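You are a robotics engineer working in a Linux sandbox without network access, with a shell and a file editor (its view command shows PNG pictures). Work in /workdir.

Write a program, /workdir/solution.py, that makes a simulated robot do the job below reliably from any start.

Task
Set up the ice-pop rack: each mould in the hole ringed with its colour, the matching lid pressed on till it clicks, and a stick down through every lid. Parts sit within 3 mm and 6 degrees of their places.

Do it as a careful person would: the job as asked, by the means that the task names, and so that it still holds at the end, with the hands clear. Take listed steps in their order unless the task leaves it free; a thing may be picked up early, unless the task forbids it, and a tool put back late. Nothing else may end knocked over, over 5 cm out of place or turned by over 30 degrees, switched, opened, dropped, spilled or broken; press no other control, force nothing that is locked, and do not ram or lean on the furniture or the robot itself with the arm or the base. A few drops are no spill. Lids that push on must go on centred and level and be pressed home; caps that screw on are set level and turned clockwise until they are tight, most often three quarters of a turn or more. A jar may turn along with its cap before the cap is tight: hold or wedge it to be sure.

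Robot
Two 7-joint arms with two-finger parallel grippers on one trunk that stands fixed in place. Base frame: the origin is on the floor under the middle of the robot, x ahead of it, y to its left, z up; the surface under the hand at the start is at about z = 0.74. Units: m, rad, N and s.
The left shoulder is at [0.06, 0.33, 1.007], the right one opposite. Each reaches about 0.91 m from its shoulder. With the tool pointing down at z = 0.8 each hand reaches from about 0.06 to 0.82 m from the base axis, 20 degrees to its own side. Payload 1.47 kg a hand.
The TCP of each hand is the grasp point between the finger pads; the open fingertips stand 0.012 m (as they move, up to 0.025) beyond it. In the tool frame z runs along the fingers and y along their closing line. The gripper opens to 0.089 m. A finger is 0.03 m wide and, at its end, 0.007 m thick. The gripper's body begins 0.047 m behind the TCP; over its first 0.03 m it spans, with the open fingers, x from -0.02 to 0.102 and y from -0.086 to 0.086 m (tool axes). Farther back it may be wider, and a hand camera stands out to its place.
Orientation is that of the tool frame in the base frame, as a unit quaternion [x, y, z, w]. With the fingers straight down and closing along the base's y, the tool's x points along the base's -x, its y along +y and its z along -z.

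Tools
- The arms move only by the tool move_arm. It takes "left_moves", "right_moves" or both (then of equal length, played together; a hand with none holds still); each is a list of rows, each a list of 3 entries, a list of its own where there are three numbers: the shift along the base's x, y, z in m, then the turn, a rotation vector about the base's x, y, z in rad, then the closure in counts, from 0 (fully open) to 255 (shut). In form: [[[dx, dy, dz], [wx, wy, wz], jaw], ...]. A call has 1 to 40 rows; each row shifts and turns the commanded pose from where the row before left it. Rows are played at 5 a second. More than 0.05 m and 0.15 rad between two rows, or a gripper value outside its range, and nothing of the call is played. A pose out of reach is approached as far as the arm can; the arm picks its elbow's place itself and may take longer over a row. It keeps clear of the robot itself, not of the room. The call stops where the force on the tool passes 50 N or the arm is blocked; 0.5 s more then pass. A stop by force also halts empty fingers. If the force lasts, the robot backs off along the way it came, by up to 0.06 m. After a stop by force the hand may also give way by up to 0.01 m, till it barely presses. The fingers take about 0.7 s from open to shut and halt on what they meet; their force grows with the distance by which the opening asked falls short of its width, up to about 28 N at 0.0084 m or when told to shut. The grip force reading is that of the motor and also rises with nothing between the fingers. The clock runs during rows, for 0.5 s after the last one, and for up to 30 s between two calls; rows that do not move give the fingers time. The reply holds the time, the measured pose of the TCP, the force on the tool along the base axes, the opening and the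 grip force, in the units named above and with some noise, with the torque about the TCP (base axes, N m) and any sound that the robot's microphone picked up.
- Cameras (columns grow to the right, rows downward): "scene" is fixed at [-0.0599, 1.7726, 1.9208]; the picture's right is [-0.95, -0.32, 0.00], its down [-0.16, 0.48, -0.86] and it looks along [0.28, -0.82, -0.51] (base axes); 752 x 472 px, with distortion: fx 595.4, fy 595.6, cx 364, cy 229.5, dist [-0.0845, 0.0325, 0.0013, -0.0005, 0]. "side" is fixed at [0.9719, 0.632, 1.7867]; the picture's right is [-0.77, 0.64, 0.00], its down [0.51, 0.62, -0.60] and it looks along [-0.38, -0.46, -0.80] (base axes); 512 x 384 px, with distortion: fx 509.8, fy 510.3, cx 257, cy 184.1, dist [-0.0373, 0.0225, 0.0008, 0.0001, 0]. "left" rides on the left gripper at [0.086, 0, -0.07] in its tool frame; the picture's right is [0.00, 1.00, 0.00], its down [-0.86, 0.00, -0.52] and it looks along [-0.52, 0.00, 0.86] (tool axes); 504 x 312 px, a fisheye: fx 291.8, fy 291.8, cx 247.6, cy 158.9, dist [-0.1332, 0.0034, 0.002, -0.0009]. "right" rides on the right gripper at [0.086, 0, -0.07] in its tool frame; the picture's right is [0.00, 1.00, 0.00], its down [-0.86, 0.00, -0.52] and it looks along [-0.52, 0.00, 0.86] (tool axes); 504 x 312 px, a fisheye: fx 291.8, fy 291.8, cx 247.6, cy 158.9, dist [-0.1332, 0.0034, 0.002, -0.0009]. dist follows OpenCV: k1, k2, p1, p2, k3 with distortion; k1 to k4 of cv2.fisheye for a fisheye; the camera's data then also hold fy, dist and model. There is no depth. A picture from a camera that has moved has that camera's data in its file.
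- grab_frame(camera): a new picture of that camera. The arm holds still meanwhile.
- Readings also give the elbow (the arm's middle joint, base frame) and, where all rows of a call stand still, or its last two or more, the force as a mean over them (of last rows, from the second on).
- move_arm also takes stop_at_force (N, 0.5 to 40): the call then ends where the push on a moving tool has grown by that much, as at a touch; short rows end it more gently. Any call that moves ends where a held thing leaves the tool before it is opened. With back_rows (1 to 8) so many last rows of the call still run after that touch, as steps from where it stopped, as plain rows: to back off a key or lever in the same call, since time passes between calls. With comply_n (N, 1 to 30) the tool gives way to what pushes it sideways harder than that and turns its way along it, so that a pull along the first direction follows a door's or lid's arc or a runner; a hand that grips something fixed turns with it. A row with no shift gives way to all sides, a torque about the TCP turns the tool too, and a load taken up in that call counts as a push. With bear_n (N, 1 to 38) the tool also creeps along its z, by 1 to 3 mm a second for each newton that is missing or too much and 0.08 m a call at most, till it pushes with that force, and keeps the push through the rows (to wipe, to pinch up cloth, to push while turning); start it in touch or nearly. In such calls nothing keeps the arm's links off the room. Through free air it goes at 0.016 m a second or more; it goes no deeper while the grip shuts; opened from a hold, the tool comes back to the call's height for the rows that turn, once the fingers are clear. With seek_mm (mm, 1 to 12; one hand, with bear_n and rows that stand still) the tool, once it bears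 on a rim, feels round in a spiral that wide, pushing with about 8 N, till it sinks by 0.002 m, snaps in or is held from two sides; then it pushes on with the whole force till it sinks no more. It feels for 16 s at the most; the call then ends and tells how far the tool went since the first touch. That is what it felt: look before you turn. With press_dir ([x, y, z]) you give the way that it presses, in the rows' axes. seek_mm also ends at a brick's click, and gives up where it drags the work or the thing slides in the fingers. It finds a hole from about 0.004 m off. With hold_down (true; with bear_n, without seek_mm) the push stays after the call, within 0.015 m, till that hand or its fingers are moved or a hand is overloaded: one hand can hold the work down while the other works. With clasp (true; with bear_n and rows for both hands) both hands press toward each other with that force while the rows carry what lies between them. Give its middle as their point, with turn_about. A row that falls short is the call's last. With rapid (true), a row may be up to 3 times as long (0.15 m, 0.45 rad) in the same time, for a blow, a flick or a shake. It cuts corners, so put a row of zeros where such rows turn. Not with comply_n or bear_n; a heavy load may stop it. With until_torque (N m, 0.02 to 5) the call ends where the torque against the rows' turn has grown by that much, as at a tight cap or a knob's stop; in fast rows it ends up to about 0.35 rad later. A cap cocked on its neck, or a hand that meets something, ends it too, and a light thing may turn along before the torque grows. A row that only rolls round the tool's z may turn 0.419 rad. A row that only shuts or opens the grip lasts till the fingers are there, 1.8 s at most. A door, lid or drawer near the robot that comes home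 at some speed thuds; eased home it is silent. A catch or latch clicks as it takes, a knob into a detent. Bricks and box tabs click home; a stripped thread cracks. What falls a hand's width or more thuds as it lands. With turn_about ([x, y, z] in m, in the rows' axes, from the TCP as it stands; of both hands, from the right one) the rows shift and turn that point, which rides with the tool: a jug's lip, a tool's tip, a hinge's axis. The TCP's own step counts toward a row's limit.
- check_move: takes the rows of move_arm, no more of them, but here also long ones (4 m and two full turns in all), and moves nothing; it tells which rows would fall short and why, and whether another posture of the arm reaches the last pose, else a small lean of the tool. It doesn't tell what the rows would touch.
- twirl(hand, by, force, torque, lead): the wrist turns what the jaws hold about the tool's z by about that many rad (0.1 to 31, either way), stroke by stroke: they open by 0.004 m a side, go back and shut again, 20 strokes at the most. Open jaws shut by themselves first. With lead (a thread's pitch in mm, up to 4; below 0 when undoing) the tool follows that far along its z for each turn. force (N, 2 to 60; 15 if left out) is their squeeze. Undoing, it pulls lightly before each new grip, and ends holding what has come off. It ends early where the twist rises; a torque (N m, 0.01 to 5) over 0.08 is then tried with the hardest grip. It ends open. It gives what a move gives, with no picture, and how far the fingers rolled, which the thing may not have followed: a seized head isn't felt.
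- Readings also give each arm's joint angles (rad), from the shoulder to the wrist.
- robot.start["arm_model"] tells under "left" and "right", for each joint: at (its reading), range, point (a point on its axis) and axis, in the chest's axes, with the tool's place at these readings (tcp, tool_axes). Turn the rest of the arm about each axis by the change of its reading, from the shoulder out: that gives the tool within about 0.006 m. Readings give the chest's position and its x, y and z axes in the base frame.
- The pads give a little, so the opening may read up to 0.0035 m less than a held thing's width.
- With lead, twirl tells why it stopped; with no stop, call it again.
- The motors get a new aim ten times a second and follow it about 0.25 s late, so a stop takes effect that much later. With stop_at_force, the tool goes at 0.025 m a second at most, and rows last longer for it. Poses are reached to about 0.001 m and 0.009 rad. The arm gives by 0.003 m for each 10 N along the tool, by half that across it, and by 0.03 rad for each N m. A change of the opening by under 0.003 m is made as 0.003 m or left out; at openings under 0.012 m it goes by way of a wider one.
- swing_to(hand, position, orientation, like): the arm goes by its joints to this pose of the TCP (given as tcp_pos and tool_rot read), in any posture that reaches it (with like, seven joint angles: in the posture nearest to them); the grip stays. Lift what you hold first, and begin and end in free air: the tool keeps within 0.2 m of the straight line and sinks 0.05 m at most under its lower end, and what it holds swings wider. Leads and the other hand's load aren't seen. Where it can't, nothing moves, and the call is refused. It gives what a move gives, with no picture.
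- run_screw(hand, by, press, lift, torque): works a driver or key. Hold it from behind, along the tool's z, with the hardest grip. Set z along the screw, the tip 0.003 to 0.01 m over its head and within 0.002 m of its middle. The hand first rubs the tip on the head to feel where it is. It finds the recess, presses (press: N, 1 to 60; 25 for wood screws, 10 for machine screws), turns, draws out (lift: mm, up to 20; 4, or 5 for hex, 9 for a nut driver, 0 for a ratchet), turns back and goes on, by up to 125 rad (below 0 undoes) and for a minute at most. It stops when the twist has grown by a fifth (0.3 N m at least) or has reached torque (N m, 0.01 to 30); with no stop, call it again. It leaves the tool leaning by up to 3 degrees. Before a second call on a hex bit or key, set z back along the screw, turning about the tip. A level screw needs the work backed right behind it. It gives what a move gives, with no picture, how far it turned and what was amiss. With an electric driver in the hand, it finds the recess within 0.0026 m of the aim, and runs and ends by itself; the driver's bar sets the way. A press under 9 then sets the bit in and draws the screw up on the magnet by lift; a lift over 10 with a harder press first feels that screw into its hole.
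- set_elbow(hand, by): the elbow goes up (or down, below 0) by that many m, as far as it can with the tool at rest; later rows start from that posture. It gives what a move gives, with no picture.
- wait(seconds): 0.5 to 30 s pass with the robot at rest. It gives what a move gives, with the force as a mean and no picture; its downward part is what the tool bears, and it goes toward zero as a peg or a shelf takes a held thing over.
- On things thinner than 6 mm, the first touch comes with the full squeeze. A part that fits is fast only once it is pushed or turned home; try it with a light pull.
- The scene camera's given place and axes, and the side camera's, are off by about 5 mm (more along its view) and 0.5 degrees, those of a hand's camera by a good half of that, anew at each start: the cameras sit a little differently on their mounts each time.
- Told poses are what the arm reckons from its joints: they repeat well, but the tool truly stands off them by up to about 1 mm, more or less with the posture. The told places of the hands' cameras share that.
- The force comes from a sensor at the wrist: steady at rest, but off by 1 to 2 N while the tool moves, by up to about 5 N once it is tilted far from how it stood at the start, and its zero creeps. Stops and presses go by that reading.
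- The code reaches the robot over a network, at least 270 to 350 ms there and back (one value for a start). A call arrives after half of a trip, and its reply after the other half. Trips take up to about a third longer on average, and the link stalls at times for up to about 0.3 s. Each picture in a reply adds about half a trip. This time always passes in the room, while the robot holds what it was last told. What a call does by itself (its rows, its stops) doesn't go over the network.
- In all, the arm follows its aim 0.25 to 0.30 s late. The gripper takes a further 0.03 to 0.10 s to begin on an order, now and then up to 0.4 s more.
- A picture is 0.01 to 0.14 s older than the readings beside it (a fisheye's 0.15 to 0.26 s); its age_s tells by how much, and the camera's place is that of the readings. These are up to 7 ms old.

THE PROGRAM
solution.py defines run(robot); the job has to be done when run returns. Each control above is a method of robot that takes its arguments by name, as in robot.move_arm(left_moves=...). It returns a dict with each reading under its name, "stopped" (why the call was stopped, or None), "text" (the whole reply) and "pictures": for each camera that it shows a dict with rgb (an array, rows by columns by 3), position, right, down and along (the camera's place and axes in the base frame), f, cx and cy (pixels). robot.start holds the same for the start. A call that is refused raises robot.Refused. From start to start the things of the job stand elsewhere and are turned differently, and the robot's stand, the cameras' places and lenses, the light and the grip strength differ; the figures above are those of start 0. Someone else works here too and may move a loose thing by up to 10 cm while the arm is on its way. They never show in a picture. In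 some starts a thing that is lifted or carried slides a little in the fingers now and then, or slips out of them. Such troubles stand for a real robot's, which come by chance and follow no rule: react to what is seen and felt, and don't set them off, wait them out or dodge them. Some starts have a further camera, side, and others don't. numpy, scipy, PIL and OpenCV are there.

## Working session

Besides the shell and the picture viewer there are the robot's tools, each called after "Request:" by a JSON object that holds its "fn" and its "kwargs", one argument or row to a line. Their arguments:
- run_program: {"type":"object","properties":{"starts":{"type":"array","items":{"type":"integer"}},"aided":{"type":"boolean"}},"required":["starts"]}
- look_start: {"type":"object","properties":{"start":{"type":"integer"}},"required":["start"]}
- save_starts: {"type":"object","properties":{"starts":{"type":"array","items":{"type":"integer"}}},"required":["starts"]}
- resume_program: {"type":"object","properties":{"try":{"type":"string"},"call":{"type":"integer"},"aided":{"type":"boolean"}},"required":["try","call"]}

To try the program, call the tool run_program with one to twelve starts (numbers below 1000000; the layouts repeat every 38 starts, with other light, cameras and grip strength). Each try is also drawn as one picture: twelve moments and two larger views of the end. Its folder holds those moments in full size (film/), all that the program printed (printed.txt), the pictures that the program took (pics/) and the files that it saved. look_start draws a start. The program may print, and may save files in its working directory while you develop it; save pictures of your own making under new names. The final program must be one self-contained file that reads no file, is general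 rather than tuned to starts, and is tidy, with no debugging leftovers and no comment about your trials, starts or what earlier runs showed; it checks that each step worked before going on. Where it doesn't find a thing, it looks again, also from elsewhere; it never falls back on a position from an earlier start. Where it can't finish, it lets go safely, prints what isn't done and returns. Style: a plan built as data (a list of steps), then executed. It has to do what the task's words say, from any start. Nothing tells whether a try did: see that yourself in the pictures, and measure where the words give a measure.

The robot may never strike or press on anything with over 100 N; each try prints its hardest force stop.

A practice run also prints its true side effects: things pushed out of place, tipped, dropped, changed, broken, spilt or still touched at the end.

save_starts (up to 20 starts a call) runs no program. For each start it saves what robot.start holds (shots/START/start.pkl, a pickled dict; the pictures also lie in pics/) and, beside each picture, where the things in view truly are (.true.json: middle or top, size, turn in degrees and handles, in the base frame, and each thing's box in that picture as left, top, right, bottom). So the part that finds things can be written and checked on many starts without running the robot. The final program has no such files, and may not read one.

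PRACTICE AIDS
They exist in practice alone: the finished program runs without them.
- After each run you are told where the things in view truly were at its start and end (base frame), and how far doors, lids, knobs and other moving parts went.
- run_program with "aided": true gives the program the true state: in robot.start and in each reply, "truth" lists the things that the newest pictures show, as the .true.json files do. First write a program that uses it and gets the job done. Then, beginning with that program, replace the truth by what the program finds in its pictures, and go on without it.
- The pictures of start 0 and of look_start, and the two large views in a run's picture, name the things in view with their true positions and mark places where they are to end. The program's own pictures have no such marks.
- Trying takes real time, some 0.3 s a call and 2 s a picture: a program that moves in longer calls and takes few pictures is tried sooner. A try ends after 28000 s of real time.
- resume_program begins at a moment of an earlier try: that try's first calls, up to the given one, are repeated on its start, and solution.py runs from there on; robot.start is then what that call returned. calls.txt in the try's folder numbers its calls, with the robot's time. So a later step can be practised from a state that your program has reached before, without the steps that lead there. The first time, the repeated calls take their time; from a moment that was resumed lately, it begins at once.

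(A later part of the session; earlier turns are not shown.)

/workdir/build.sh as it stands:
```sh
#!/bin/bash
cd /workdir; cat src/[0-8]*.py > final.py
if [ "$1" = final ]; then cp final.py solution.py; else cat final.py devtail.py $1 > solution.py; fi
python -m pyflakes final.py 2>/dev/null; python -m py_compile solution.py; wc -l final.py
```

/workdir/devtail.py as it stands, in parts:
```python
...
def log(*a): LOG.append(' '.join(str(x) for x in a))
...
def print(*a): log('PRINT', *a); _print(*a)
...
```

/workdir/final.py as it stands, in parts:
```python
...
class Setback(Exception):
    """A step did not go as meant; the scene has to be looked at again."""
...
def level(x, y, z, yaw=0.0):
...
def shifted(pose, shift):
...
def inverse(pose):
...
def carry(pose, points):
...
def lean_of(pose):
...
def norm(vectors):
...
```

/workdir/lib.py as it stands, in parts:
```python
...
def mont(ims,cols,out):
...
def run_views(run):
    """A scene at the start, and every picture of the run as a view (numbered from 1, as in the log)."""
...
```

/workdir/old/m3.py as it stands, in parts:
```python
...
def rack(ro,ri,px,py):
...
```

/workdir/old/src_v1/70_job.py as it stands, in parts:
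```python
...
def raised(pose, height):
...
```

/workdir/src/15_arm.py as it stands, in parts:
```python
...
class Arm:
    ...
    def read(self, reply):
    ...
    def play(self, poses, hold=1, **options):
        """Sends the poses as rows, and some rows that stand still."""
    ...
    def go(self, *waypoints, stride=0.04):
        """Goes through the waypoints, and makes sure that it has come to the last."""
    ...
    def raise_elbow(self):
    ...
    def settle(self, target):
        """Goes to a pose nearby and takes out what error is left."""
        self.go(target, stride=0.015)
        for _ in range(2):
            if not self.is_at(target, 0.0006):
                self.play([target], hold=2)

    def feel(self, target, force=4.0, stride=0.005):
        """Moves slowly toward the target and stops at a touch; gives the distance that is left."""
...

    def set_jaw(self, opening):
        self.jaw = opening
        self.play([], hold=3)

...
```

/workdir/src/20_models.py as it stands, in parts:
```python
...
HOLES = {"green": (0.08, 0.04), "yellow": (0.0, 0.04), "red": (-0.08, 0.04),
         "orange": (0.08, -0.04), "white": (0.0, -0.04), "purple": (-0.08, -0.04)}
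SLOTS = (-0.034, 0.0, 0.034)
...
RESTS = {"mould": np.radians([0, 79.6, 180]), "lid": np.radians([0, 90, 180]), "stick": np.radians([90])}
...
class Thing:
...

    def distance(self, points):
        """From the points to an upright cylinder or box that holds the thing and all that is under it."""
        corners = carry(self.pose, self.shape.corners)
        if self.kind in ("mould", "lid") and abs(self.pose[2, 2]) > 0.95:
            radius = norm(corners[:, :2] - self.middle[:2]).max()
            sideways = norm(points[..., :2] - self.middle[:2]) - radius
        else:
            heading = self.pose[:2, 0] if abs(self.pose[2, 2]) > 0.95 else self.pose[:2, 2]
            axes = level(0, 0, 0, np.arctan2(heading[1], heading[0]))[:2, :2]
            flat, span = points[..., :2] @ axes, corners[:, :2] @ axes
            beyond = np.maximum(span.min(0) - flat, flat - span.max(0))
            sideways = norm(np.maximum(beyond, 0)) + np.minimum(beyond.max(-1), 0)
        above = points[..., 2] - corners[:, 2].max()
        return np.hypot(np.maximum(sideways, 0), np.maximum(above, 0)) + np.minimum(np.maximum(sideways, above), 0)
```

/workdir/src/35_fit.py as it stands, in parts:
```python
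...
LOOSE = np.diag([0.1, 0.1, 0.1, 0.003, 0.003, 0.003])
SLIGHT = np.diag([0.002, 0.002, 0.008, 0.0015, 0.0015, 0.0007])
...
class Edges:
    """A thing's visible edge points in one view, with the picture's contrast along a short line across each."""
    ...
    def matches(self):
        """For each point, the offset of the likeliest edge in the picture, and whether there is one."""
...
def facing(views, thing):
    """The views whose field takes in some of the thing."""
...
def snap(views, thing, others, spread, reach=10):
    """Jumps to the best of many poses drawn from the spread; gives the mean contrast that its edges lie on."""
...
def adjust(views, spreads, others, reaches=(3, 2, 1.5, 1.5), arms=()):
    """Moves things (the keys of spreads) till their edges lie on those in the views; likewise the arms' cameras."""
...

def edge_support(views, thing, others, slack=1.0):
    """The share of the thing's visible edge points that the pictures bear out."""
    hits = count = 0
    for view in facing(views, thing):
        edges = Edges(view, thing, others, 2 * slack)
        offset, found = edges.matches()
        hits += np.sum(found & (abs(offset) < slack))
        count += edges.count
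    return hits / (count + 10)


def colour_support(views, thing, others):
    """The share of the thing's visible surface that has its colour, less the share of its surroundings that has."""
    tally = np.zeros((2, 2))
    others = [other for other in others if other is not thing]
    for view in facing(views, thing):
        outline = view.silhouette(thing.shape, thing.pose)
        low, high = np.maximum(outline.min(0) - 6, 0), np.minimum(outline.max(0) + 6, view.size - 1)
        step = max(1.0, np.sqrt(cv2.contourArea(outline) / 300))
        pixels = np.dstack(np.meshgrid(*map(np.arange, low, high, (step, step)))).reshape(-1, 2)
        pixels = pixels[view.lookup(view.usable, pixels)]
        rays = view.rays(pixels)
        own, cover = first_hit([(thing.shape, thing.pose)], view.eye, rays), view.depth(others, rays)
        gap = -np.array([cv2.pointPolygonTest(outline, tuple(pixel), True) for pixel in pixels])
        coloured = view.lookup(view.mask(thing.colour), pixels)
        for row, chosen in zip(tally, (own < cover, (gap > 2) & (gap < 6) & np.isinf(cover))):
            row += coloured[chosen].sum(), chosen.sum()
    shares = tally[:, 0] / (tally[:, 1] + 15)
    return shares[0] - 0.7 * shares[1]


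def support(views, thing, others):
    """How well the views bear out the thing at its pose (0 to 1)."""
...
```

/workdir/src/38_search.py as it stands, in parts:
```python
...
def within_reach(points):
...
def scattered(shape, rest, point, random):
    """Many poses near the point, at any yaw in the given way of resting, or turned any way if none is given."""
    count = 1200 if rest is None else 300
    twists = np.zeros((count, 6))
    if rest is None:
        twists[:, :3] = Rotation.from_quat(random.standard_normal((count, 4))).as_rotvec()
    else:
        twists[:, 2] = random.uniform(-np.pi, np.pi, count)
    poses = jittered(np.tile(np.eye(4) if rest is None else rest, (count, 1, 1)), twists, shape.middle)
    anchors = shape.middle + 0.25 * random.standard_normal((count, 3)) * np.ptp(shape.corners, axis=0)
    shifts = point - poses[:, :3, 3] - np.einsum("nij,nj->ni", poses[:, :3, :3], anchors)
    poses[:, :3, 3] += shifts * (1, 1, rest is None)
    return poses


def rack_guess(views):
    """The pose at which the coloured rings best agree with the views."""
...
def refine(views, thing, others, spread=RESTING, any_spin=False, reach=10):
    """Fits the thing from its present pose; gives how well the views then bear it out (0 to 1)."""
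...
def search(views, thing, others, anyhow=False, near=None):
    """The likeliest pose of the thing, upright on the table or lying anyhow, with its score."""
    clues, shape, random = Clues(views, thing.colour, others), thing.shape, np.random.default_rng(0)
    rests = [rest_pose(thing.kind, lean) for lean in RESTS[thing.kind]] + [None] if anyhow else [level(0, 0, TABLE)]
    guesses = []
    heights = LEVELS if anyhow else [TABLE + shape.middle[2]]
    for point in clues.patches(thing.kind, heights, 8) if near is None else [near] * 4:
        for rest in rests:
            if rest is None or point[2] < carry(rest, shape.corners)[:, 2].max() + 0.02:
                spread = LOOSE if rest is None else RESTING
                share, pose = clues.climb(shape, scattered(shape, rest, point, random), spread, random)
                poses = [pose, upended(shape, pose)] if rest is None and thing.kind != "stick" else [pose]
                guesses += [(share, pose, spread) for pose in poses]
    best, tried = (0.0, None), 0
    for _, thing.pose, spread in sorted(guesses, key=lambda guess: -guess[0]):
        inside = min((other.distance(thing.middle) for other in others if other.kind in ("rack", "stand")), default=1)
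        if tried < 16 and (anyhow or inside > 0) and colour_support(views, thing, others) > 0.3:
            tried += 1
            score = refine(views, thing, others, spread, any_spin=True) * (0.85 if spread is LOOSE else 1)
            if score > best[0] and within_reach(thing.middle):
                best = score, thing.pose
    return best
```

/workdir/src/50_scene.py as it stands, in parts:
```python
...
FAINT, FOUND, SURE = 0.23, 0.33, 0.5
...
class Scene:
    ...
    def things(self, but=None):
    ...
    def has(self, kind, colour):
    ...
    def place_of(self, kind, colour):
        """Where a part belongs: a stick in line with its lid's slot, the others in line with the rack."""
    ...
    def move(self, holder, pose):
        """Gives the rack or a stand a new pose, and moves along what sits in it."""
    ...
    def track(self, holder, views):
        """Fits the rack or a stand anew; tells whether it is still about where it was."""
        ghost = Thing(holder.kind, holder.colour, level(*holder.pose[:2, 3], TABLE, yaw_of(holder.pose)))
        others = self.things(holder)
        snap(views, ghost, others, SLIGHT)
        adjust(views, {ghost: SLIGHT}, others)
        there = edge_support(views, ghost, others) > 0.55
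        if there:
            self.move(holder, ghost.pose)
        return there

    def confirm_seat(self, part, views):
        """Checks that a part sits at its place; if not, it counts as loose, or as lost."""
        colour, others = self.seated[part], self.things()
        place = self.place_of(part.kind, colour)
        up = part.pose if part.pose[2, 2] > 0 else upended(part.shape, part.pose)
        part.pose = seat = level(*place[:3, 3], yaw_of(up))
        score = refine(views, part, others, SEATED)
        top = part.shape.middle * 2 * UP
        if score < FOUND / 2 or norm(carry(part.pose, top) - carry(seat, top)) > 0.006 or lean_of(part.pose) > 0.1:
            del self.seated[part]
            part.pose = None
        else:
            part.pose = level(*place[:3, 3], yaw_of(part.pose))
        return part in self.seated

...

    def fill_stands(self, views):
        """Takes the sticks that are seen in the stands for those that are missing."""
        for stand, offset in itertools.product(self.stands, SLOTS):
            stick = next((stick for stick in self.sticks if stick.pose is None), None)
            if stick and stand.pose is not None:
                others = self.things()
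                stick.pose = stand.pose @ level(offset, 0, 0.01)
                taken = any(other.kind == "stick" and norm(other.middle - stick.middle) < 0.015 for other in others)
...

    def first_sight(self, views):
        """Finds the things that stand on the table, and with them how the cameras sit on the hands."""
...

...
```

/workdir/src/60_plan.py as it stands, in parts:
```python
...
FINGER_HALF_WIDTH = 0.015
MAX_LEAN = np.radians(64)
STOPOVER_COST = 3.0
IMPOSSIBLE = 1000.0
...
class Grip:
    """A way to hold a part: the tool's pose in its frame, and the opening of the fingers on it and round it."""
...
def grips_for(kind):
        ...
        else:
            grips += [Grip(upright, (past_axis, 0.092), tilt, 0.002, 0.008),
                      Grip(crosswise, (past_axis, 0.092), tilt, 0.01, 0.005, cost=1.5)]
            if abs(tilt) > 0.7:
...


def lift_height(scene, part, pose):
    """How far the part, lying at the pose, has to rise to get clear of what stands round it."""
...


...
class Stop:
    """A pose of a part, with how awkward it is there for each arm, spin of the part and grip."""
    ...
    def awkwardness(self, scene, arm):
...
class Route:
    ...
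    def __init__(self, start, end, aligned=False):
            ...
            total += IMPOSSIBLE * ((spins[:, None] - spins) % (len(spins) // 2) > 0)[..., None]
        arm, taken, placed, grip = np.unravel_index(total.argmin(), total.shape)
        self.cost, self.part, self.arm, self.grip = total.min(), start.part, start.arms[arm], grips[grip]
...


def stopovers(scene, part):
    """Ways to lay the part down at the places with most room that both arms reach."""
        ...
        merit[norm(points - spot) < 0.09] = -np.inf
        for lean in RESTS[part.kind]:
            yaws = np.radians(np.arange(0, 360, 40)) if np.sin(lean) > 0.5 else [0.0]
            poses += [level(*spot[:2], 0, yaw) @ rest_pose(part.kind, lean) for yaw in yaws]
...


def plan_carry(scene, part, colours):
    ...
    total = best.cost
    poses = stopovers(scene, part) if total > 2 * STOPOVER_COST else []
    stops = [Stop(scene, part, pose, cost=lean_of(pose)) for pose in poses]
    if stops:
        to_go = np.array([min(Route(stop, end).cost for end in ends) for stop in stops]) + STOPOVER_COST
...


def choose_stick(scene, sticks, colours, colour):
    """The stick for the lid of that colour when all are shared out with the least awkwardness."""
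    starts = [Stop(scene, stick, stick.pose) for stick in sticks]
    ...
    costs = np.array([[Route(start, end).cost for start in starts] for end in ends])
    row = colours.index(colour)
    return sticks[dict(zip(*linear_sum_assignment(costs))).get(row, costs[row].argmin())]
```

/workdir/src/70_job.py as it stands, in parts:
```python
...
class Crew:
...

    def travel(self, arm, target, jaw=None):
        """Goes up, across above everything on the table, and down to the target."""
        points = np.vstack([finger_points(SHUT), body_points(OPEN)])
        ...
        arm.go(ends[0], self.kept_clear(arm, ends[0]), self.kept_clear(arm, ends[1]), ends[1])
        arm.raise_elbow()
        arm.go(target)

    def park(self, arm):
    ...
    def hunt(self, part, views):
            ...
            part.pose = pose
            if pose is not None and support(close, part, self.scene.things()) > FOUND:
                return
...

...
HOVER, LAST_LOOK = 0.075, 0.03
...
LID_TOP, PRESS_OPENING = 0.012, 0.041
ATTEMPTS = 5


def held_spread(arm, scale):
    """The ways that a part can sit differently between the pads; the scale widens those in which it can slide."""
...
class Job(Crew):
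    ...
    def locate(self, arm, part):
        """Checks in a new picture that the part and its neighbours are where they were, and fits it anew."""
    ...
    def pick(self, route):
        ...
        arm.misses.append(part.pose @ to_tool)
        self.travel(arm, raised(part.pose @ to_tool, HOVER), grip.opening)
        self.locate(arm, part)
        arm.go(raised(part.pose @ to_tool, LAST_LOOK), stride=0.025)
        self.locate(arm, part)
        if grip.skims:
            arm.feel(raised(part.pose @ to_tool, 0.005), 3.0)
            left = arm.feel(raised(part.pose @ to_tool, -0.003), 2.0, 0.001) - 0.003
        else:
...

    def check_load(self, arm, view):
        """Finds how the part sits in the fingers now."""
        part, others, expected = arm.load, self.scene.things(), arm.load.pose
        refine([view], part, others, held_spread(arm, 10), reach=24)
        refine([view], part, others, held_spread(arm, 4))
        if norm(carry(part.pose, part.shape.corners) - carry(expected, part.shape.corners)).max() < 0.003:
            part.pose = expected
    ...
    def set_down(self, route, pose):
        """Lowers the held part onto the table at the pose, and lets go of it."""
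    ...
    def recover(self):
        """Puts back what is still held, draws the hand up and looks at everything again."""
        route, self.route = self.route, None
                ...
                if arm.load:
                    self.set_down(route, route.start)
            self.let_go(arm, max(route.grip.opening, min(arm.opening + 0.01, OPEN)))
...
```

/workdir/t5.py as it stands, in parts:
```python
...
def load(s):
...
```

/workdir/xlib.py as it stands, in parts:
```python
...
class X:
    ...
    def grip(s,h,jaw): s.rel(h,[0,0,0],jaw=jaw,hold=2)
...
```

```bash
cd /workdir && sed -n '2103,2172p' runs/011_start1/log.txt | grep -v -E "el1\.[0-9]+ *$|refine|look" | cut -c1-165; python - <<'EOF'
from lib import *
sc,first,views=run_views('011_start1')
mont([views[i].rgb for i in (139,338)],2,'v/a.png')
EOF
```

```text
PICK wood stick [671.4 272.4 806.6] yaw 90.2 lean 0.1 by left lean -0>+0 w 0.002 cost 0.3 to white
    track wood stand True e 0.82 moved [-0.1 -0.5 -0. ] 
    track wood stand True e 0.81 moved [-0.4 -0.4  1.2] 
PUT wood stick
    load wood stick slid 7.2 [510.3 -39.3 903.9] yaw 88.5 lean 3.5 | err [-0.7 -2.3 -1.1] yaw -0.5 truetilt 2
    track grey rack True e 0.83 moved [-0.4  0.   0.4] | err [-0.4 -0.4  0.2] yaw -0.4 truetilt 0
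    load wood stick slid 9.5 [510.  -33.9 900.9] yaw 88.5 lean 8.3 | err [-1.  -0.9 -2.1] yaw 0.5 truetilt 5
    track grey rack True e 0.88 moved [-0.1  0.3 -0.3] | err [-0.5 -0.1 -0.1] yaw -0.4 truetilt 0
  #1318 t3482.8 move l n23 {'stop_at_force': 2.5} p[512.  -43.6 948.2] F[-0.1, -0.8, 0.6] w2.1 q7 -50 el1.23 STOP stopped in row 4 (left hand): the force on the tool
    load wood stick slid 12.1 [508.9 -42.3 900.6] yaw 87.4 lean 4.5 | err [-1.1 -8.3 -4.4] yaw -0.6 truetilt 13
    track grey rack True e 0.85 moved [ 0.3 -0.4  0.3] | err [-0.2 -0.5  0.1] yaw -0.3 truetilt 0
  #1324 t3491.7 move l n22 {'stop_at_force': 2.5} p[511.4 -41.1 940.3] F[0.3, -0.8, 0.9] w2.1 q7 -47 el1.23 STOP stopped in row 7 (left hand): the force on the tool 
    load wood stick slid 14.8 [510.6 -42.9 908.5] yaw 88.3 lean 5.7 | err [ -0.4 -16.9   0.5] yaw -0.7 truetilt 17
    track grey rack True e 0.83 moved [-0.1  0.2  0.1] | err [-0.3 -0.3  0.3] yaw -0.3 truetilt 0
  #1333 t3506.7 move l n23 {'stop_at_force': 2.5} p[511.6 -37.6 907.8] F[0.3, -0.9, 0.4] w2.1 q7 -45 el1.21 STOP stopped in row 14 (left hand): the force on the tool
!! SETBACK the wood stick does not go into its place
SETDOWN wood stick
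    load wood stick slid 12.8 [670.1 277.5 847.3] yaw 90.3 lean 5.2 | err [ -0.9 -12.5  -8.7] yaw 0.3 truetilt 26
```

View /workdir/v/a.png

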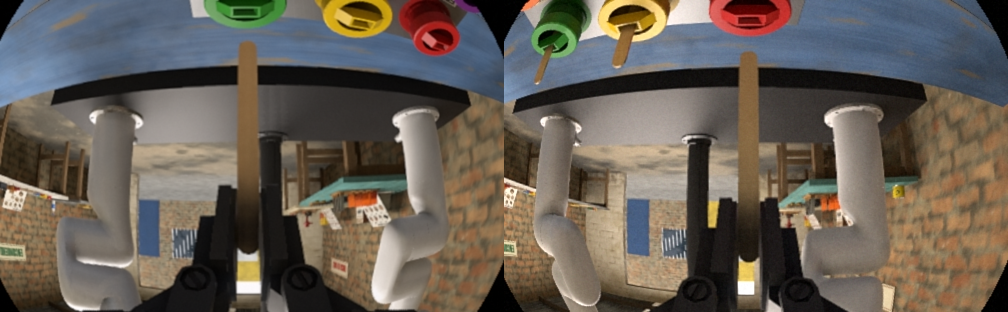

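```bash
cd /workdir && python - <<'EOF'
import pickle,numpy as np
np.set_printoptions(suppress=True,precision=2,linewidth=160)
st,rec=pickle.load(open('runs/011_start1/rec.pkl','rb'))
last={h:np.array(st[h+'_tcp_pos']) for h in('left','right')}
C=[];M=[];Z=[];prev=None;seq=[]
for n,kw,r in rec:
    if isinstance(r,str) or n not in('move_arm','set_elbow'): continue
    for h in last:
        p=np.array(r[h+'_tcp_pos'])
        if h+'_moves' in kw and len(kw)==1 and not r['stopped']:
            c=np.sum([x[0] for x in kw[h+'_moves']],0); w=np.linalg.norm(np.sum([x[1] for x in kw[h+'_moves']],0))
            seq.append((c*1000,(p-last[h])*1000,w))
        last[h]=p
c=np.array([s[0] for s in seq]);m=np.array([s[1] for s in seq]);L=np.linalg.norm(c,axis=1)
for lo,hi in(0,1e-6),(1e-6,1.2),(1.2,3),(3,15),(15,100),(100,1e4):
    k=(L>=lo)&(L<hi); e=m[k]-c[k]
    print(lo,hi,k.sum(),'err mean',e.mean(0),'sd',e.std(0),'gain',(m[k]*c[k]).sum(0)/((c[k]**2).sum(0)+1e-9))
k=(L>1e-6)&(L<2.5)
for a,b in list(zip(c[k],m[k]))[:12]: print(a,b)
print([r['text'] for n,kw,r in rec if n=='move_arm'][40][:900])
EOF
```

```text
0 1e-06 128 err mean [-0.1   0.01  0.05] sd [0.83 0.25 0.75] gain [0. 0. 0.]
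1e-06 1.2 79 err mean [ 0.02 -0.01 -0.01] sd [0.4  0.41 0.42] gain [1.34 1.46 1.5 ]
1.2 3 12 err mean [ 0.13 -0.02 -0.16] sd [0.4  0.39 0.45] gain [1.3  1.13 1.13]
3 15 89 err mean [0.19 0.07 0.45] sd [0.91 0.43 2.59] gain [0.77 1.   0.89]
15 100 619 err mean [ 0.   -0.02  0.08] sd [0.55 0.53 0.99] gain [1. 1. 1.]
100 10000.0 458 err mean [-0.08  0.02 -0.18] sd [0.97 0.51 1.76] gain [1. 1. 1.]
[ 0.21 -0.75 -0.12] [ 0.5 -1.1  0.3]
[-0.29  0.35 -0.42] [-0.1  0.3 -1.3]
[0.08 0.29 1.02] [0.7 0.2 1.3]
[-0.62  0.09 -0.28] [-1.   0.6 -0.4]
[ 0.42 -0.53 -0.49] [ 0.6 -0.9  0. ]
[-0.18  0.37 -0.49] [-0.4  0.8 -0.9]
[ 0.15 -0.63  0.87] [ 0.5 -0.8  0.9]
[ 0.17 -0.82 -0.14] [ 0.2 -1.3  0.1]
[-0.03  0.32 -0.25] [ 0.1  0.2 -0.1]
[-0.53  0.16 -0.61] [-0.6  0.9 -1.2]
[ 0.07 -0.74  0.59] [ 0.6 -1.1  1.2]
[-0.71 -0.15 -0.79] [-0.9 -0.3 -1.2]
t: 154.9
left_tcp_pos: [0.3804, 0.52, 1.0501]
left_tool_rot: [0.875, -0.483, -0.001, 0.005]
left_force: [0.0, 0.0, 0.0]
left_mean force: [-0.05, -0.01, -0.05]
left_ft_torque: [0.0, -0.02, 0.0]
left_gripper_width: 0.0889
left_grip_force: 0.0
left_joint angles: [-1.292, -0.45, 0.613, 2.147, 0.258, 1.389, -1.789]
left_elbow: [0.0651, 0.237, 1.2903]
right_tcp_pos: [0.4318, -0.0321, 0.829]
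right_tool_rot: [0.931, 0.364, -0.002, -0.001]
right_force: [-0.2, 0.0, -0.1]
right_mean force: [-0.19, 0.13, -0.15]
right_ft_torque: [-0.01, -0.03, 0.0]
right_gripper_width: 0.0629
right_grip_force: 0.0
right_joint angles: [0.719, 0.223, -0.045, 2.194, 0.021, 0.728, -0.086]
right_elbow: [0.1489, -0.255, 1.2809]
right joints allow a turn about the tool's z of: [3.84, -3.142]
chest position: [0.0001, 0.0, 1.007]
chest axes: [[1.0, 0.0, 0.0], [0.0, 1.0, 0.0], [0.0, 0.0, 1.0]]
```

```bash
cd /workdir && cat > ed.py <<'EOF'
def sub(f,a,b):
    f='/workdir/src/'+f if not f.startswith('/') else f
    s=open(f).read(); assert s.count(a)==1,(f,a,s.count(a)); open(f,'w').write(s.replace(a,b))
def between(f,a,b,new):
    f='/workdir/src/'+f
    s=open(f).read(); i=s.index(a); j=s.index(b,i) if b else len(s); open(f,'w').write(s[:i]+new+s[j:])
EOF
python - <<'EOF'
from ed import *
sub('15_arm.py',"""        \"\"\"Goes to a pose nearby and takes out what error is left.\"\"\"""","""        \"\"\"Goes to a pose nearby and takes out what error is left, in damped steps since the joints overshoot.\"\"\"""")
sub('15_arm.py',"self.play([target], hold=2)","self.play([shifted(target, 0.35 * (self.pose - target)[:3, 3])], hold=2)")
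sub('20_models.py',"""    def distance(self, points):""","""    def pierces(self, holder):
        \"\"\"Whether the thing would lie partly inside the wood of a stand or the body of the rack.\"\"\"
        points = carry(inverse(holder.pose) @ self.pose, self.shape.points)
        inside = np.any([(points @ planes[:, :3].T + planes[:, 3] < -0.002).all(1) for planes in holder.shape.blocks], 0)
        for hole in HOLES.values() if holder.kind == "rack" else ():
            inside &= norm(points[:, :2] - hole) > 0.028
        return inside.mean() > 0.1

    def distance(self, points):""")
between('38_search.py',"    best, tried = (0.0, None), 0",None,'''    best, tried = (0.0, None), 0
    holders = [other for other in others if other.kind in ("rack", "stand")]
    for _, thing.pose, spread in sorted(guesses, key=lambda guess: -guess[0]):
        if tried < 16 and not any(map(thing.pierces, holders)) and colour_support(views, thing, others) > 0.3:
            tried += 1
            score = refine(views, thing, others, spread, any_spin=True) * (0.85 if spread is LOOSE else 1)
            if score > best[0] and within_reach(thing.middle) and not any(map(thing.pierces, holders)):
                best = score, thing.pose
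    return best


''')
between('35_fit.py',"def edge_support(","def colour_support",'''def edge_support(views, thing, others, unseen=0.0):
    """The share of the thing's visible edge points that the pictures bear out; tends to unseen if few are visible."""
    hits, count = 20 * unseen, 10 + 10 * unseen
    for view in facing(views, thing):
        edges = Edges(view, thing, others, 2)
        offset, found = edges.matches()
        hits += np.sum(found & (abs(offset) < 1))
        count += edges.count
    return hits / count


''')
between('50_scene.py',"        there = edge_support(views, ghost","    def confirm_seat",'''        if edge_support(views, ghost, others) > 0.65:
            self.move(holder, ghost.pose)
        return edge_support(views, ghost, others, unseen=1.0) > 0.6

''')
between('50_scene.py',"    def fill_stands","    def first_sight",'''    def fill_slots(self, views):
        """Takes the sticks that are seen in the stands or in the lids for those that are missing."""
        slots = [(None, stand.pose @ level(offset, 0, 0.01))
                 for stand in self.stands if stand.pose is not None for offset in SLOTS]
        slots += [(colour, self.place_of("stick", colour)) for colour in HOLES if self.has("lid", colour)]
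        for colour, pose in slots:
            stick, others = next((stick for stick in self.sticks if stick.pose is None), None), self.things()
            if stick is None:
                return
            stick.pose = pose
            if any(other.kind == "stick" and norm(other.middle - stick.middle) < 0.015 for other in others):
                stick.pose = None
            elif colour:
                self.seated[stick] = colour
                self.confirm_seat(stick, views, FOUND)
            elif support(views, stick, others) < FAINT:
                stick.pose = None

''')
s=open('src/50_scene.py').read().replace('fill_stands','fill_slots'); open('src/50_scene.py','w').write(s)
sub('50_scene.py',"def confirm_seat(self, part, views):","def confirm_seat(self, part, views, needed=FOUND / 2):")
sub('50_scene.py',"if score < FOUND / 2 or norm","if score < needed or norm")

between('60_plan.py',"""        else:
            grips += [Grip(upright, (past_axis, 0.092)""","def lift_height",'''        else:
            for frame, width, depth, cost in (crosswise, 0.01, 0.0008, 0.0), (upright, 0.002, 0.004, 4.0):
                gap = (0.02 - width) / 2
                grips += [Grip(frame, (past_axis, 0.092), tilt, width, gap, cost)]
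                for place in (0.105, 0.085, 0.065) if abs(tilt) > 0.7 else ():
                    corner = (depth, place) - 2 * FINGER_HALF_WIDTH * np.array([np.cos(tilt), np.sin(abs(tilt))])
                    grips += [Grip(frame, corner, tilt, width, gap, cost + 3.0, skims=True)]
    return grips


''')
between('60_plan.py',"        arm, taken, placed, grip = np.unravel_index","def stopovers",'''        self.side, taken, placed, self.choice = np.unravel_index(total.argmin(), total.shape)
        self.cost, self.part, self.arm, self.grip = total.min(), start.part, start.arms[self.side], grips[self.choice]
        self.hold = inverse(start.twins[taken] @ self.grip.tool) @ start.pose
        self.start, self.goal, self.colour = start.pose, end.twins[placed] @ self.grip.tool @ self.hold, end.colour

    def way_out(self, scene):
        """Where to lay the part down if it can't be brought to its place; a stick may be let go aslant."""
        leans = [*RESTS[self.part.kind], SLANT] if self.part.kind == "stick" else RESTS[self.part.kind]
        stops = stopovers(scene, self.part, leans)
        costs = np.array([stop.costs[self.side, :, self.choice] for stop in stops])
        if not stops or costs.min() >= IMPOSSIBLE:
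            return self.start
        stop, placed = np.unravel_index(costs.argmin(), costs.shape)
        return stops[stop].twins[placed] @ self.grip.tool @ self.hold


''')
sub('60_plan.py',"def stopovers(scene, part):","def stopovers(scene, part, leans):")
sub('60_plan.py',"        for lean in RESTS[part.kind]:\n            yaws","        for lean in leans:\n            yaws")
sub('60_plan.py',"    return poses\n\n\ndef plan_carry","    return [Stop(scene, part, pose, cost=lean_of(pose)) for pose in poses]\n\n\ndef plan_carry")
sub('60_plan.py',"""    poses = stopovers(scene, part) if total > 2 * STOPOVER_COST else []
    stops = [Stop(scene, part, pose, cost=lean_of(pose)) for pose in poses]
""","""    stops = stopovers(scene, part, RESTS[part.kind]) if total > 2 * STOPOVER_COST else []
""")
sub('60_plan.py',"MAX_LEAN = np.radians(64)\n","MAX_LEAN, SLANT = np.radians([64, 54])\n")

sub('70_job.py',"def travel(self, arm, target, jaw=None):\n        \"\"\"Goes up, across above everything on the table, and down to the target.\"\"\"",
 "def travel(self, arm, target, jaw=None, cramped=False):\n        \"\"\"Goes up, across above everything on the table, and down to the target; by touch if it is cramped there.\"\"\"")
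sub('70_job.py',"        arm.raise_elbow()\n        arm.go(target)\n","        arm.raise_elbow()\n        arm.descend(target, cramped)\n")
sub('15_arm.py',"    def set_jaw(",'''    def descend(self, target, by_touch):
        if by_touch and self.feel(target, 6.0) > 0.01:
            raise Setback(f"the {self.side} hand met something on its way down")
        self.go(target, stride=0.03)

    def set_jaw(''')
sub('70_job.py',"""        self.travel(arm, raised(part.pose @ to_tool, HOVER), grip.opening)
        self.locate(arm, part)
        arm.go(raised(part.pose @ to_tool, LAST_LOOK), stride=0.025)
""","""        self.travel(arm, raised(part.pose @ to_tool, HOVER), grip.opening, route.cost > CRAMPED)
        self.locate(arm, part)
        arm.descend(raised(part.pose @ to_tool, LAST_LOOK), route.cost > CRAMPED)
""")
sub('70_job.py',"left = arm.feel(raised(part.pose @ to_tool, -0.003), 2.0, 0.001) - 0.003","left = arm.feel(raised(part.pose @ to_tool, -0.008), 2.0, 0.001) - 0.008")
sub('70_job.py',"ATTEMPTS = 5\n","CRAMPED, ATTEMPTS = 12.0, 5\n")
sub('70_job.py',"""        \"\"\"Finds how the part sits in the fingers now.\"\"\"
        part, others, expected = arm.load, self.scene.things(), arm.load.pose
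        refine([view], part, others, held_spread(arm, 10), reach=24)
        refine([view], part, others, held_spread(arm, 4))
""","""        \"\"\"Finds how the part sits in the fingers now; a slide of a stick that is seen edge-on can't be told.\"\"\"
        part, others, expected = arm.load, self.scene.things(), arm.load.pose
        if arm.grasp > 0.005:
            refine([view], part, others, held_spread(arm, 10), reach=24)
            refine([view], part, others, held_spread(arm, 4))
""")
sub('70_job.py',"self.set_down(route, route.start)","self.set_down(route, route.way_out(self.scene))")
sub('70_job.py',"\"\"\"Puts back what is still held,","\"\"\"Lays down what is still held,")
sub('70_job.py',"support(close, part, self.scene.things()) > FOUND:","support(close, part, self.scene.things()) > (FOUND + SURE) / 2:")
EOF
./build.sh; (python t9.py no 5 7 9 12 15 36 > o1.txt &  python t9.py drop 25 28 30 > o2.txt; wait); cut -c1-20,130- o1.txt; cat o2.txt
cat > t12.py <<'EOF'
from lib import *
sc,first,views=run_views('011_start1')
sc.first_sight(first+views[1:9]); true=sc.rack.pose
for c in HOLES:
    for p in sc.moulds[c],sc.lids[c]: p.pose=sc.place_of(p.kind,c); sc.seated[p]=c
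for i in 71,139,153,338,215,42:
    v=views[i]; out=[]
    for d in (0,0),(0.012,0),(0,0.015),(0.03,0.02),(-.05,.05),(0,.08),(.08,0):
        g=Thing('rack','grey',shifted(true,(*d,0))); o=sc.things(sc.rack)
        snap([v],g,o,SLIGHT); adjust([v],{g:SLIGHT},o); out.append('%.2f/%.2f'%(edge_support([v],g,o),edge_support([v],g,o,1.0)))
    print(i,Edges(v,sc.rack,sc.things(),2).count,out)
EOF
python t12.py
```

```text
1633 final.py
5 3 r-9>-9:1 | l-18>l-0>-0:1 | r-9>-9:3 | r-9>-9:2 | l-9>-9:2 | r+0>-0:0 | l-9>-9:3 | l-0>-0:0
7 3 r+0>+0:1 | r+0>+r-0>+0:1 | l-0>+0:4 | r-9>-9:3 | r-9>-9:3 | l-9>-9:0 | l-0>-0:0 | r+0>+0:0
9 4 r+0>+0:1 | l-0>+l+0>-0:1 | l+1>+0:4 | r-9>-9:3 | r-9>-9:2 | l-1>-0:0 | l-1>-0:0 | r+0>+0:0
12 4 r-0>+0:1 | l-36-0>-0:1 | r-9>-9:2 | r-9>-9:3 | l-9>-9:2 | r-0>+0:0 | l-9>-9:3 | l+0>+0:0
15 3 r+0>+0:1 | r+0> | l-18>-18:1 | r-9>-9:2 | r-9>-9:2 | l-9>-9:3 | r-0>+0:0 | l-9>-9:3 | l-0>+0:0
36 5 l+0>-0:1 | l-0>+9>+9:1 | r-9>-9:3 | l+0>-0:4 | l-0>-0:0 | r-9>-9:3 | r+0>-0:0 | l-0>-0:0
25 24 M l+35>-45:5 | M l-53>+27:4 | M r+45>-55@80:8,l-44>+36:4 | L l-54>+36@90:6,r-63>+27:7 | L l+27>-63@90:15,r+36>-54@0:5,l+0>-0:1 | L l-54>+36@90:6,l+36>-54:7 | S r-45>+45s:10 | S r-45>+45s:9 | S r+0>+0s@90:5,l-45>+45s:9
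28 26 M l+35>-45:4 | M r-28>-28@80:7,l+35>-45:4 | M r+45>-55@80:7,l+35>-45:4 | L l-54>+36@90:6,r+36>-54@0:5,r-9>-9:1 | L l+36>-54@90:6,r+36>-54@0:5,l+0>+0:1 | L r+36>-54@90:7,l+36>-54@0:5,l-0>-0:1 | S r+0>+0s@90:5,r+27>-63s:9 | S r-45>+45s:9 | S r+27>-63s:9
30 19 M l+35>-45:4 | M r+35>-45:4 | M l+45>-55@80:8,r+35>-45:4 | L l+36>-54@90:7,r+36>-54:5 | L r-63>+27@90:6,l+36>-54@0:5,r+9>+9:1 | L l+36>-54@90:6,r+36>-54:5 | S l+0>+0s@90:5,l+27>-63s:9 | S l+27>-63s:9 | S l+0>+0s@90:5,l+27>-63s:9
71 106 ['0.85/0.94', '0.54/0.64', '0.36/0.45', '0.41/0.49', '0.24/0.31', '0.60/0.68', '0.48/0.55']
139 14 ['0.55/1.00', '0.29/0.84', '0.12/0.66', '0.08/0.91', '0.23/0.39', '0.11/0.62', '0.00/1.00']
153 49 ['0.75/0.94', '0.34/0.63', '0.33/0.55', '0.26/0.40', '0.21/0.39', '0.38/0.50', '0.39/0.49']
338 13 ['0.47/1.00', '0.36/0.88', '0.41/0.91', '0.29/1.00', '0.34/0.48', '0.50/0.84', '0.00/1.00']
215 61 ['0.74/0.89', '0.44/0.63', '0.34/0.50', '0.33/0.45', '0.35/0.52', '0.38/0.52', '0.41/0.50']
42 97 ['0.86/0.96', '0.53/0.63', '0.39/0.50', '0.32/0.43', '0.32/0.40', '0.59/0.68', '0.57/0.67']
```

```bash
cd /workdir && python - <<'EOF'
from ed import *
sub('50_scene.py',"unseen=1.0) > 0.6","unseen=1.0) > 0.72")
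sub('60_plan.py',"(upright, 0.002, 0.004, 4.0)","(upright, 0.002, 0.004, 8.0)")
sub('60_plan.py',"""    row = colours.index(colour)
    return sticks[dict(zip(*linear_sum_assignment(costs))).get(row, costs[row].argmin())]
""","""    row = colours.index(colour)
    costs[row] *= 2
    return sticks[dict(zip(*linear_sum_assignment(costs))).get(row, costs[row].argmin())]
""")
sub('60_plan.py',"when all are shared out with the least awkwardness.","when all are shared out, with the easiest ones taken first.")
EOF
./build.sh; python t9.py no 7 9 36 | cut -c1-20,130-
cat > sum.sh <<'EOF'
#!/bin/bash
# short account of runs
for d in "$@"; do echo "== $d $(grep -c . runs/$d/log.txt) lines, $(tail -1 runs/$d/log.txt)"; grep -n -E "^(HUNT|!!|SETDOWN|SURVEYED|Traceback)|REFUSED|seek_mm|bear_n': 3|cost ([6-9]|[1-9][0-9]+)\.|slid ([3-9]|[1-9][0-9])\." runs/$d/log.txt | cut -c1-${W:-150} | head -${N:-25}; done
EOF
chmod +x sum.sh
```

```text
1634 final.py
7 3 r+0>+0:1 | r+0>+r-0>+0:1 | l-9>-9:3 | l-9>-9:3 | l-9>-9:0 | r-9>-9:3 | r-9>-9:3 | r+0>+0:0
9 4 r+0>+0:1 | l-0>+l+0>-0:1 | r-9>-9:3 | r-9>-9:3 | r+0>+0:0 | l-10>-9:3 | l-10>-9:3 | l-1>-0:0
36 5 l+0>-0:1 | l-0>+9>+9:1 | l-9>-9:2 | l-9>-9:2 | l-0>-0:0 | r-9>-9:3 | r-9>-9:3 | r-9>-9:0
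```

Request:
{"fn": "run_program", "kwargs": {
  "starts": [1],
  "aided": true
}}

```text
start 1: the program ran to its end; ended at 3635 s after 1082 calls; force stops 0; side effects: none; picture: runs/012_start1/film.png
truly, at the start (base frame, m): ice-pop rack middle [0.477, -0.033, 0.77], turned 88.0 degrees; red ice-pop mould middle [0.786, -0.406, 0.777], turned 149.0 degrees; lolly stick middle [0.672, 0.273, 0.807], turned -90.0 degrees; yellow ice-pop mould middle [0.463, 0.164, 0.777], turned -28.0 degrees; lolly stick middle [0.672, 0.239, 0.807], turned -90.0 degrees; green ice-pop mould middle [0.391, -0.426, 0.777], turned -10.0 degrees; lolly stick middle [0.672, 0.205, 0.807], turned -90.0 degrees; purple ice-pop mould middle [0.709, 0.087, 0.777], turned 73.0 degrees; lolly stick middle [0.672, -0.263, 0.807], turned -90.0 degrees; white ice-pop mould middle [0.58, -0.275, 0.777], turned -161.0 degrees; lolly stick middle [0.672, -0.297, 0.807], turned -90.0 degrees; orange ice-pop mould middle [0.75, 0.277, 0.777], turned -4.0 degrees; lolly stick middle [0.672, -0.331, 0.807], turned -90.0 degrees; red slotted lid middle [0.474, 0.269, 0.749], turned 138.0 degrees; yellow slotted lid middle [0.478, -0.242, 0.749], turned 162.0 degrees; green slotted lid middle [0.499, -0.38, 0.749], turned 83.0 degrees
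truly, at the end (base frame, m): ice-pop rack middle [0.477, -0.033, 0.77], turned 88.0 degrees; red ice-pop mould middle [0.429, -0.111, 0.787], turned -163.0 degrees; yellow ice-pop mould middle [0.432, -0.032, 0.787], turned -56.0 degrees; green ice-pop mould middle [0.434, 0.048, 0.787], turned 71.0 degrees; purple ice-pop mould middle [0.507, -0.114, 0.787], turned 62.0 degrees; white ice-pop mould middle [0.512, -0.035, 0.787], turned -148.0 degrees; orange ice-pop mould middle [0.514, 0.045, 0.787], turned -34.0 degrees; red slotted lid middle [0.429, -0.111, 0.825], turned 89.0 degrees; yellow slotted lid middle [0.432, -0.032, 0.825], turned -95.0 degrees; green slotted lid middle [0.434, 0.048, 0.825], turned 89.0 degrees; purple slotted lid middle [0.507, -0.114, 0.825], turned 89.0 degrees; white slotted lid middle [0.512, -0.035, 0.825], turned 86.0 degrees; orange slotted lid middle [0.514, 0.045, 0.825], turned 91.0 degrees
yellow stick: the wood stick does not sit at its place; looking again
yellow stick: the wood stick does not go into its place; looking again
white stick: the wood stick does not sit at its place; looking again
red stick: the fingers met something on their way to the wood stick; looking again
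not done: the stick for the red hole is not in place
not done: the stick for the white hole is not in place
```

```bash
cd /workdir; ./sum.sh 012_start1; n=$(grep -n "PICK wood" runs/012_start1/log.txt | head -1 | cut -d: -f1); sed -n "$n,+105p" runs/012_start1/log.txt | grep -v -E "el1\.[0-9]+ *$|track wood" | cut -c1-165 | head -75
```

```text
== 012_start1 1728 lines, cpu 1118.209129771
50:SURVEYED missing [] seated 0 cpu 60
285:  #158 t370.5 move r n8 {'bear_n': 10, 'seek_mm': 4} p[433.2  47.3 840.7] F[2.1, 2.0, 7.7] w53.6 q7 -4 el1.26   ['the right tool went since the fi
407:  #238 t530.8 move r n8 {'bear_n': 10, 'seek_mm': 4} p[513.3  42.2 841.8] F[-0.3, 0.6, 1.5] w53.6 q7 -9 el1.24 STOP stopped in row 8 (right hand):
486:  #289 t642.1 move l n8 {'bear_n': 10, 'seek_mm': 4} p[ 508.2 -116.3  840.8] F[-0.6, 3.6, 9.1] w53.6 q7 -17 el1.19   ['the left tool went since th
522:    load wood stick slid 4.9 [436.5  49.  900.6] yaw 89.1 lean 2.4 | err [ 1.5 -0.  -0.4] yaw 0.1 truetilt 1
535:    load wood stick slid 3.1 [432.7  48.5 903. ] yaw 89.0 lean 0.8 | err [ 0.7 -0.5 -1. ] yaw 0.0 truetilt 3
570:    load wood stick slid 5.8 [433.  -31.8 899.9] yaw 88.4 lean 3.3 | err [ 2.  -0.8 -0.1] yaw -0.6 truetilt 0
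584:!! SETBACK the wood stick does not sit at its place
620:HUNT wood stick
662:HUNT wood stick
682:SURVEYED missing ['wood stick'] seated 13 cpu 157
700:    load wood stick slid 7.3 [433.4 -32.6 904.6] yaw 88.0 lean 4.4 | err [ 1.4 -0.6 -2.4] yaw 0.0 truetilt 0
706:    load wood stick slid 5.1 [427.4 -31.4 898. ] yaw 88.3 lean 0.3 | err [-1.6 -0.4 -6. ] yaw -1.7 truetilt 4
735:!! SETBACK the wood stick does not go into its place
737:SETDOWN wood stick
786:HUNT wood stick
795:HUNT wood stick
820:HUNT wood stick
841:SURVEYED missing ['wood stick'] seated 13 cpu 254
842:PICK wood stick [394.6 240.1 741.8] yaw 91.0 lean 89.8 by right lean -45>+45 w 0.01 skim cost 9.1 to red
894:    load wood stick slid 7.4 [425.4 -31.6 906.8] yaw -91.5 lean 2.7 | err [-3.6  0.4  0.8] yaw 0.5 truetilt 1
901:    load wood stick slid 4.7 [433.  -31.4 902.5] yaw -92.1 lean 2.8 | err [-2.   0.6  2.5] yaw 0.9 truetilt 2
966:    load wood stick slid 7.6 [512.8 -35.4 903. ] yaw 86.2 lean 5.7 | err [ 0.8 -0.4 -4. ] yaw -0.8 truetilt 0
994:!! SETBACK the wood stick does not sit at its place
1030:HUNT wood stick
PICK wood stick [671.5 272.  807. ] yaw 90.0 lean 0.1 by left lean -9>-9 w 0.01 cost 2.5 to green
  #301 look left pic69
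  #303 look left pic70
PUT wood stick
  #309 look left pic71
    refine wood stick 0.55 (e 0.72) [433.1  48.5 903.9] yaw 89.4 lean 1.7 moved [-0.5 -0.1 -2.2] | err [-0.9  0.5 -2.1] yaw 0.4 truetilt 0
    refine wood stick 0.54 (e 0.70) [433.2  48.6 904.1] yaw 89.4 lean 1.7 moved [0.1 0.  0.2] | err [-0.8  0.6 -1.9] yaw 0.4 truetilt 0
    load wood stick slid 0.9 [434.   48.6 906.1] yaw 89.6 lean 0.6 | err [0.  0.6 0.1] yaw 0.6 truetilt 0
    track grey rack True e 0.88 moved [ 1.2 -0.1  0.8] | err [ 0.2 -0.3  0.8] yaw -0.3 truetilt 0
  #312 look left pic72
    refine wood stick 0.47 (e 0.72) [436.5  49.  900.5] yaw 89.1 lean 2.3 moved [ 1.9 -0.1 -0.8] | err [ 1.5 -0.  -0.5] yaw 0.1 truetilt 1
    refine wood stick 0.46 (e 0.70) [436.5  49.  900.6] yaw 89.1 lean 2.4 moved [ 0.1 -0.   0.1] | err [ 1.5 -0.  -0.4] yaw 0.1 truetilt 1
    load wood stick slid 4.9 [436.5  49.  900.6] yaw 89.1 lean 2.4 | err [ 1.5 -0.  -0.4] yaw 0.1 truetilt 1
    track grey rack True e 0.89 moved [-0.3 -0.3  0.2] | err [-0.1 -0.6  1. ] yaw -0.3 truetilt 0
  #319 t695.0 move l n22 {'stop_at_force': 2.5} p[431.1  49.2 953.6] F[-0.4, 0.0, 1.2] w9.9 q7 42 el1.30 STOP stopped in row 3 (left hand): the force on the tool cha
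  #321 look left pic73
    refine wood stick 0.53 (e 0.70) [432.8  48.5 903. ] yaw 89.0 lean 0.8 moved [-1.8  0.2 -1. ] | err [ 0.8 -0.5 -1. ] yaw -0.0 truetilt 3
    refine wood stick 0.54 (e 0.72) [432.7  48.5 903. ] yaw 89.0 lean 0.8 moved [-0.  0. -0.] | err [ 0.7 -0.5 -1. ] yaw 0.0 truetilt 3
    load wood stick slid 3.1 [432.7  48.5 903. ] yaw 89.0 lean 0.8 | err [ 0.7 -0.5 -1. ] yaw 0.0 truetilt 3
    track grey rack True e 0.88 moved [ 0.2 -0.1 -0.1] | err [ 0.1 -0.6  0.9] yaw -0.3 truetilt 0
  #327 look left pic74
    track grey rack True e 0.87 moved [-0.4  0.1  0. ] | err [-0.3 -0.5  1. ] yaw -0.4 truetilt 0
    refine wood stick 0.36 (e 0.69) [435.   48.7 809.1] yaw 89.9 lean 1.1 moved [ 0.8  0.4 -1.6] | err [ 2.  -0.3 -0.9] yaw 1.9 truetilt 5
PICK wood stick [ 672.3 -264.1  806.7] yaw 89.9 lean 0.1 by right lean -9>-9 w 0.01 cost 2.5 to yellow
  #331 look right pic75
  #333 look right pic76
PUT wood stick
  #339 look right pic77
    refine wood stick 0.64 (e 0.74) [432.1 -31.1 906.2] yaw 88.2 lean 0.7 moved [ 1.2 -0.2 -0.5] | err [ 1.1 -0.1  0.2] yaw 0.2 truetilt 0
    refine wood stick 0.65 (e 0.73) [430.2 -31.1 904.4] yaw 88.7 lean 0.3 moved [-1.9  0.  -1.8] | err [-0.8 -0.1 -1.6] yaw 0.7 truetilt 0
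    load wood stick slid 0.7 [431.4 -31.1 906.6] yaw 88.3 lean 0.2 | err [ 0.4 -0.1  0.6] yaw 0.3 truetilt 0
    track grey rack True e 0.86 moved [ 0.5 -0.3 -0.7] | err [ 0.2 -0.8  0.2] yaw -0.2 truetilt 0
  #342 look right pic78
    refine wood stick 0.58 (e 0.70) [433.1 -31.9 900.1] yaw 88.4 lean 3.3 moved [ 2.3 -0.1 -1.2] | err [ 2.1 -0.9  0.1] yaw -0.6 truetilt 0
    refine wood stick 0.59 (e 0.70) [433.  -31.8 899.9] yaw 88.4 lean 3.3 moved [-0.1  0.  -0.2] | err [ 2.  -0.8 -0.1] yaw -0.6 truetilt 0
    load wood stick slid 5.8 [433.  -31.8 899.9] yaw 88.4 lean 3.3 | err [ 2.  -0.8 -0.1] yaw -0.6 truetilt 0
    track grey rack True e 0.86 moved [-0.3 -0.  -0.4] | err [-0.1 -0.8 -0.2] yaw -0.3 truetilt 0
  #349 t755.2 move r n23 {'stop_at_force': 2.5} p[427.2 -30.7 875.7] F[-0.4, 0.7, 1.7] w9.9 q7 46 el1.29 STOP stopped in row 23 (right hand): the force on the tool c
  #352 look right pic79
    track grey rack True e 0.84 moved [ 0.6 -0.2  0.5] | err [ 0.5 -1.   0.3] yaw -0.2 truetilt 0
    refine wood stick 0.00 (e 0.38) [433.6 -30.1 809.4] yaw 86.8 lean 1.6 moved [ 2.   2.2 -0.8] | err [17.6  0.9 -0.6] yaw -2.2 truetilt 4
!! SETBACK the wood stick does not sit at its place
PRINT yellow stick: the wood stick does not sit at its place; looking again
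SURVEY
  #355 look right pic80
  #357 look right pic81
  #359 look right pic82
  #361 look right pic83
  #364 look left pic84
  #366 look left pic85
  #368 look left pic86
```

```bash
cd /workdir && ls -l --time-style=full-iso runs/012_start1/ | cut -c30-100; ls -l --time-style=full-iso runs/012_start1/pics | awk 'NR%60==2{print $7,$9}' | cut -c1-8,19-; sed -n '276,290p;404,412p' runs/012_start1/log.txt | cut -c1-330 | grep -E "stop_at|bear"
```

```text
095 1970-01-01 00:00:00.000000000 +0000 calls.txt
096 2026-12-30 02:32:45.920108833 +0000 film
207 1970-01-01 00:00:00.000000000 +0000 film.png
529 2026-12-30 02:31:44.021424403 +0000 log.txt
672 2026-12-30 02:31:26.313818939 +0000 pics
401 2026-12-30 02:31:44.016106570 +0000 printed.txt
690 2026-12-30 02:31:44.076106573 +0000 rec.pkl
995 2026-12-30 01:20:42.487950815 +0000 solution.py
00:00:00 000_left.json
00:00:00 1010_left.json
00:00:00 1082_right.json
00:00:00 1147_left.json
00:00:00 244_left.json
00:00:00 404_right.json
00:00:00 483_left.json
00:00:00 579_right.json
00:00:00 693_left.json
00:00:00 771_right.json
00:00:00 842_right.json
00:00:00 916_right.json
00:00:00 983_left.json
  #157 t352.8 move r n8 {'stop_at_force': 3.0} p[434.1  47.1 843.9] F[-0.4, 0.1, 0.2] w53.6 q7 -3 el1.26 STOP stopped in row 6 (right hand): the force on the tool changed by as much as was asked; the commanded pose now lies on the row's line, as far along as the tool got  
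  #158 t370.5 move r n8 {'bear_n': 10, 'seek_mm': 4} p[433.2  47.3 840.7] F[2.1, 2.0, 7.7] w53.6 q7 -4 el1.26   ['the right tool went since the first touch: [-0.002, -0.0004, -0.0004]']
  #163 t379.4 move r n6 {'stop_at_force': 3.0} p[435.3  48.  852.3] F[-0.1, 0.6, 1.0] w40.8 q7 -3 el1.26 STOP stopped in row 5 (right hand): the force on the tool changed by as much as was asked; the commanded pose now lies on the row's line, as far along as the tool got  
  #237 t522.5 move r n8 {'stop_at_force': 3.0} p[515.3  45.3 846. ] F[-0.3, 0.6, 0.8] w53.6 q7 -7 el1.23 STOP stopped in row 6 (right hand): the force on the tool changed by as much as was asked; the commanded pose now lies on the row's line, as far along as the tool got  
  #238 t530.8 move r n8 {'bear_n': 10, 'seek_mm': 4} p[513.3  42.2 841.8] F[-0.3, 0.6, 1.5] w53.6 q7 -9 el1.24 STOP stopped in row 8 (right hand): it sank and bears again, or is held from two sides; the commanded pose is now the measured one  ['the right tool went since the first touch: [-0.0021, -0.0041, 0.0015]']
  #242 t537.7 move r n7 {'stop_at_force': 3.0} p[514.   45.1 852.4] F[-0.6, 0.3, 1.4] w40.8 q7 -8 el1.24 STOP stopped in row 6 (right hand): the force on the tool changed by as much as was asked; the commanded pose now lies on the row's line, as far along as the tool got  
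  #243 t540.8 move r n8 {'bear_n': 20} p[516.6  46.2 850.1] F[-2.7, -2.4, 17.1] w43.2 q7 -8 el1.23  HEARD snap 
```

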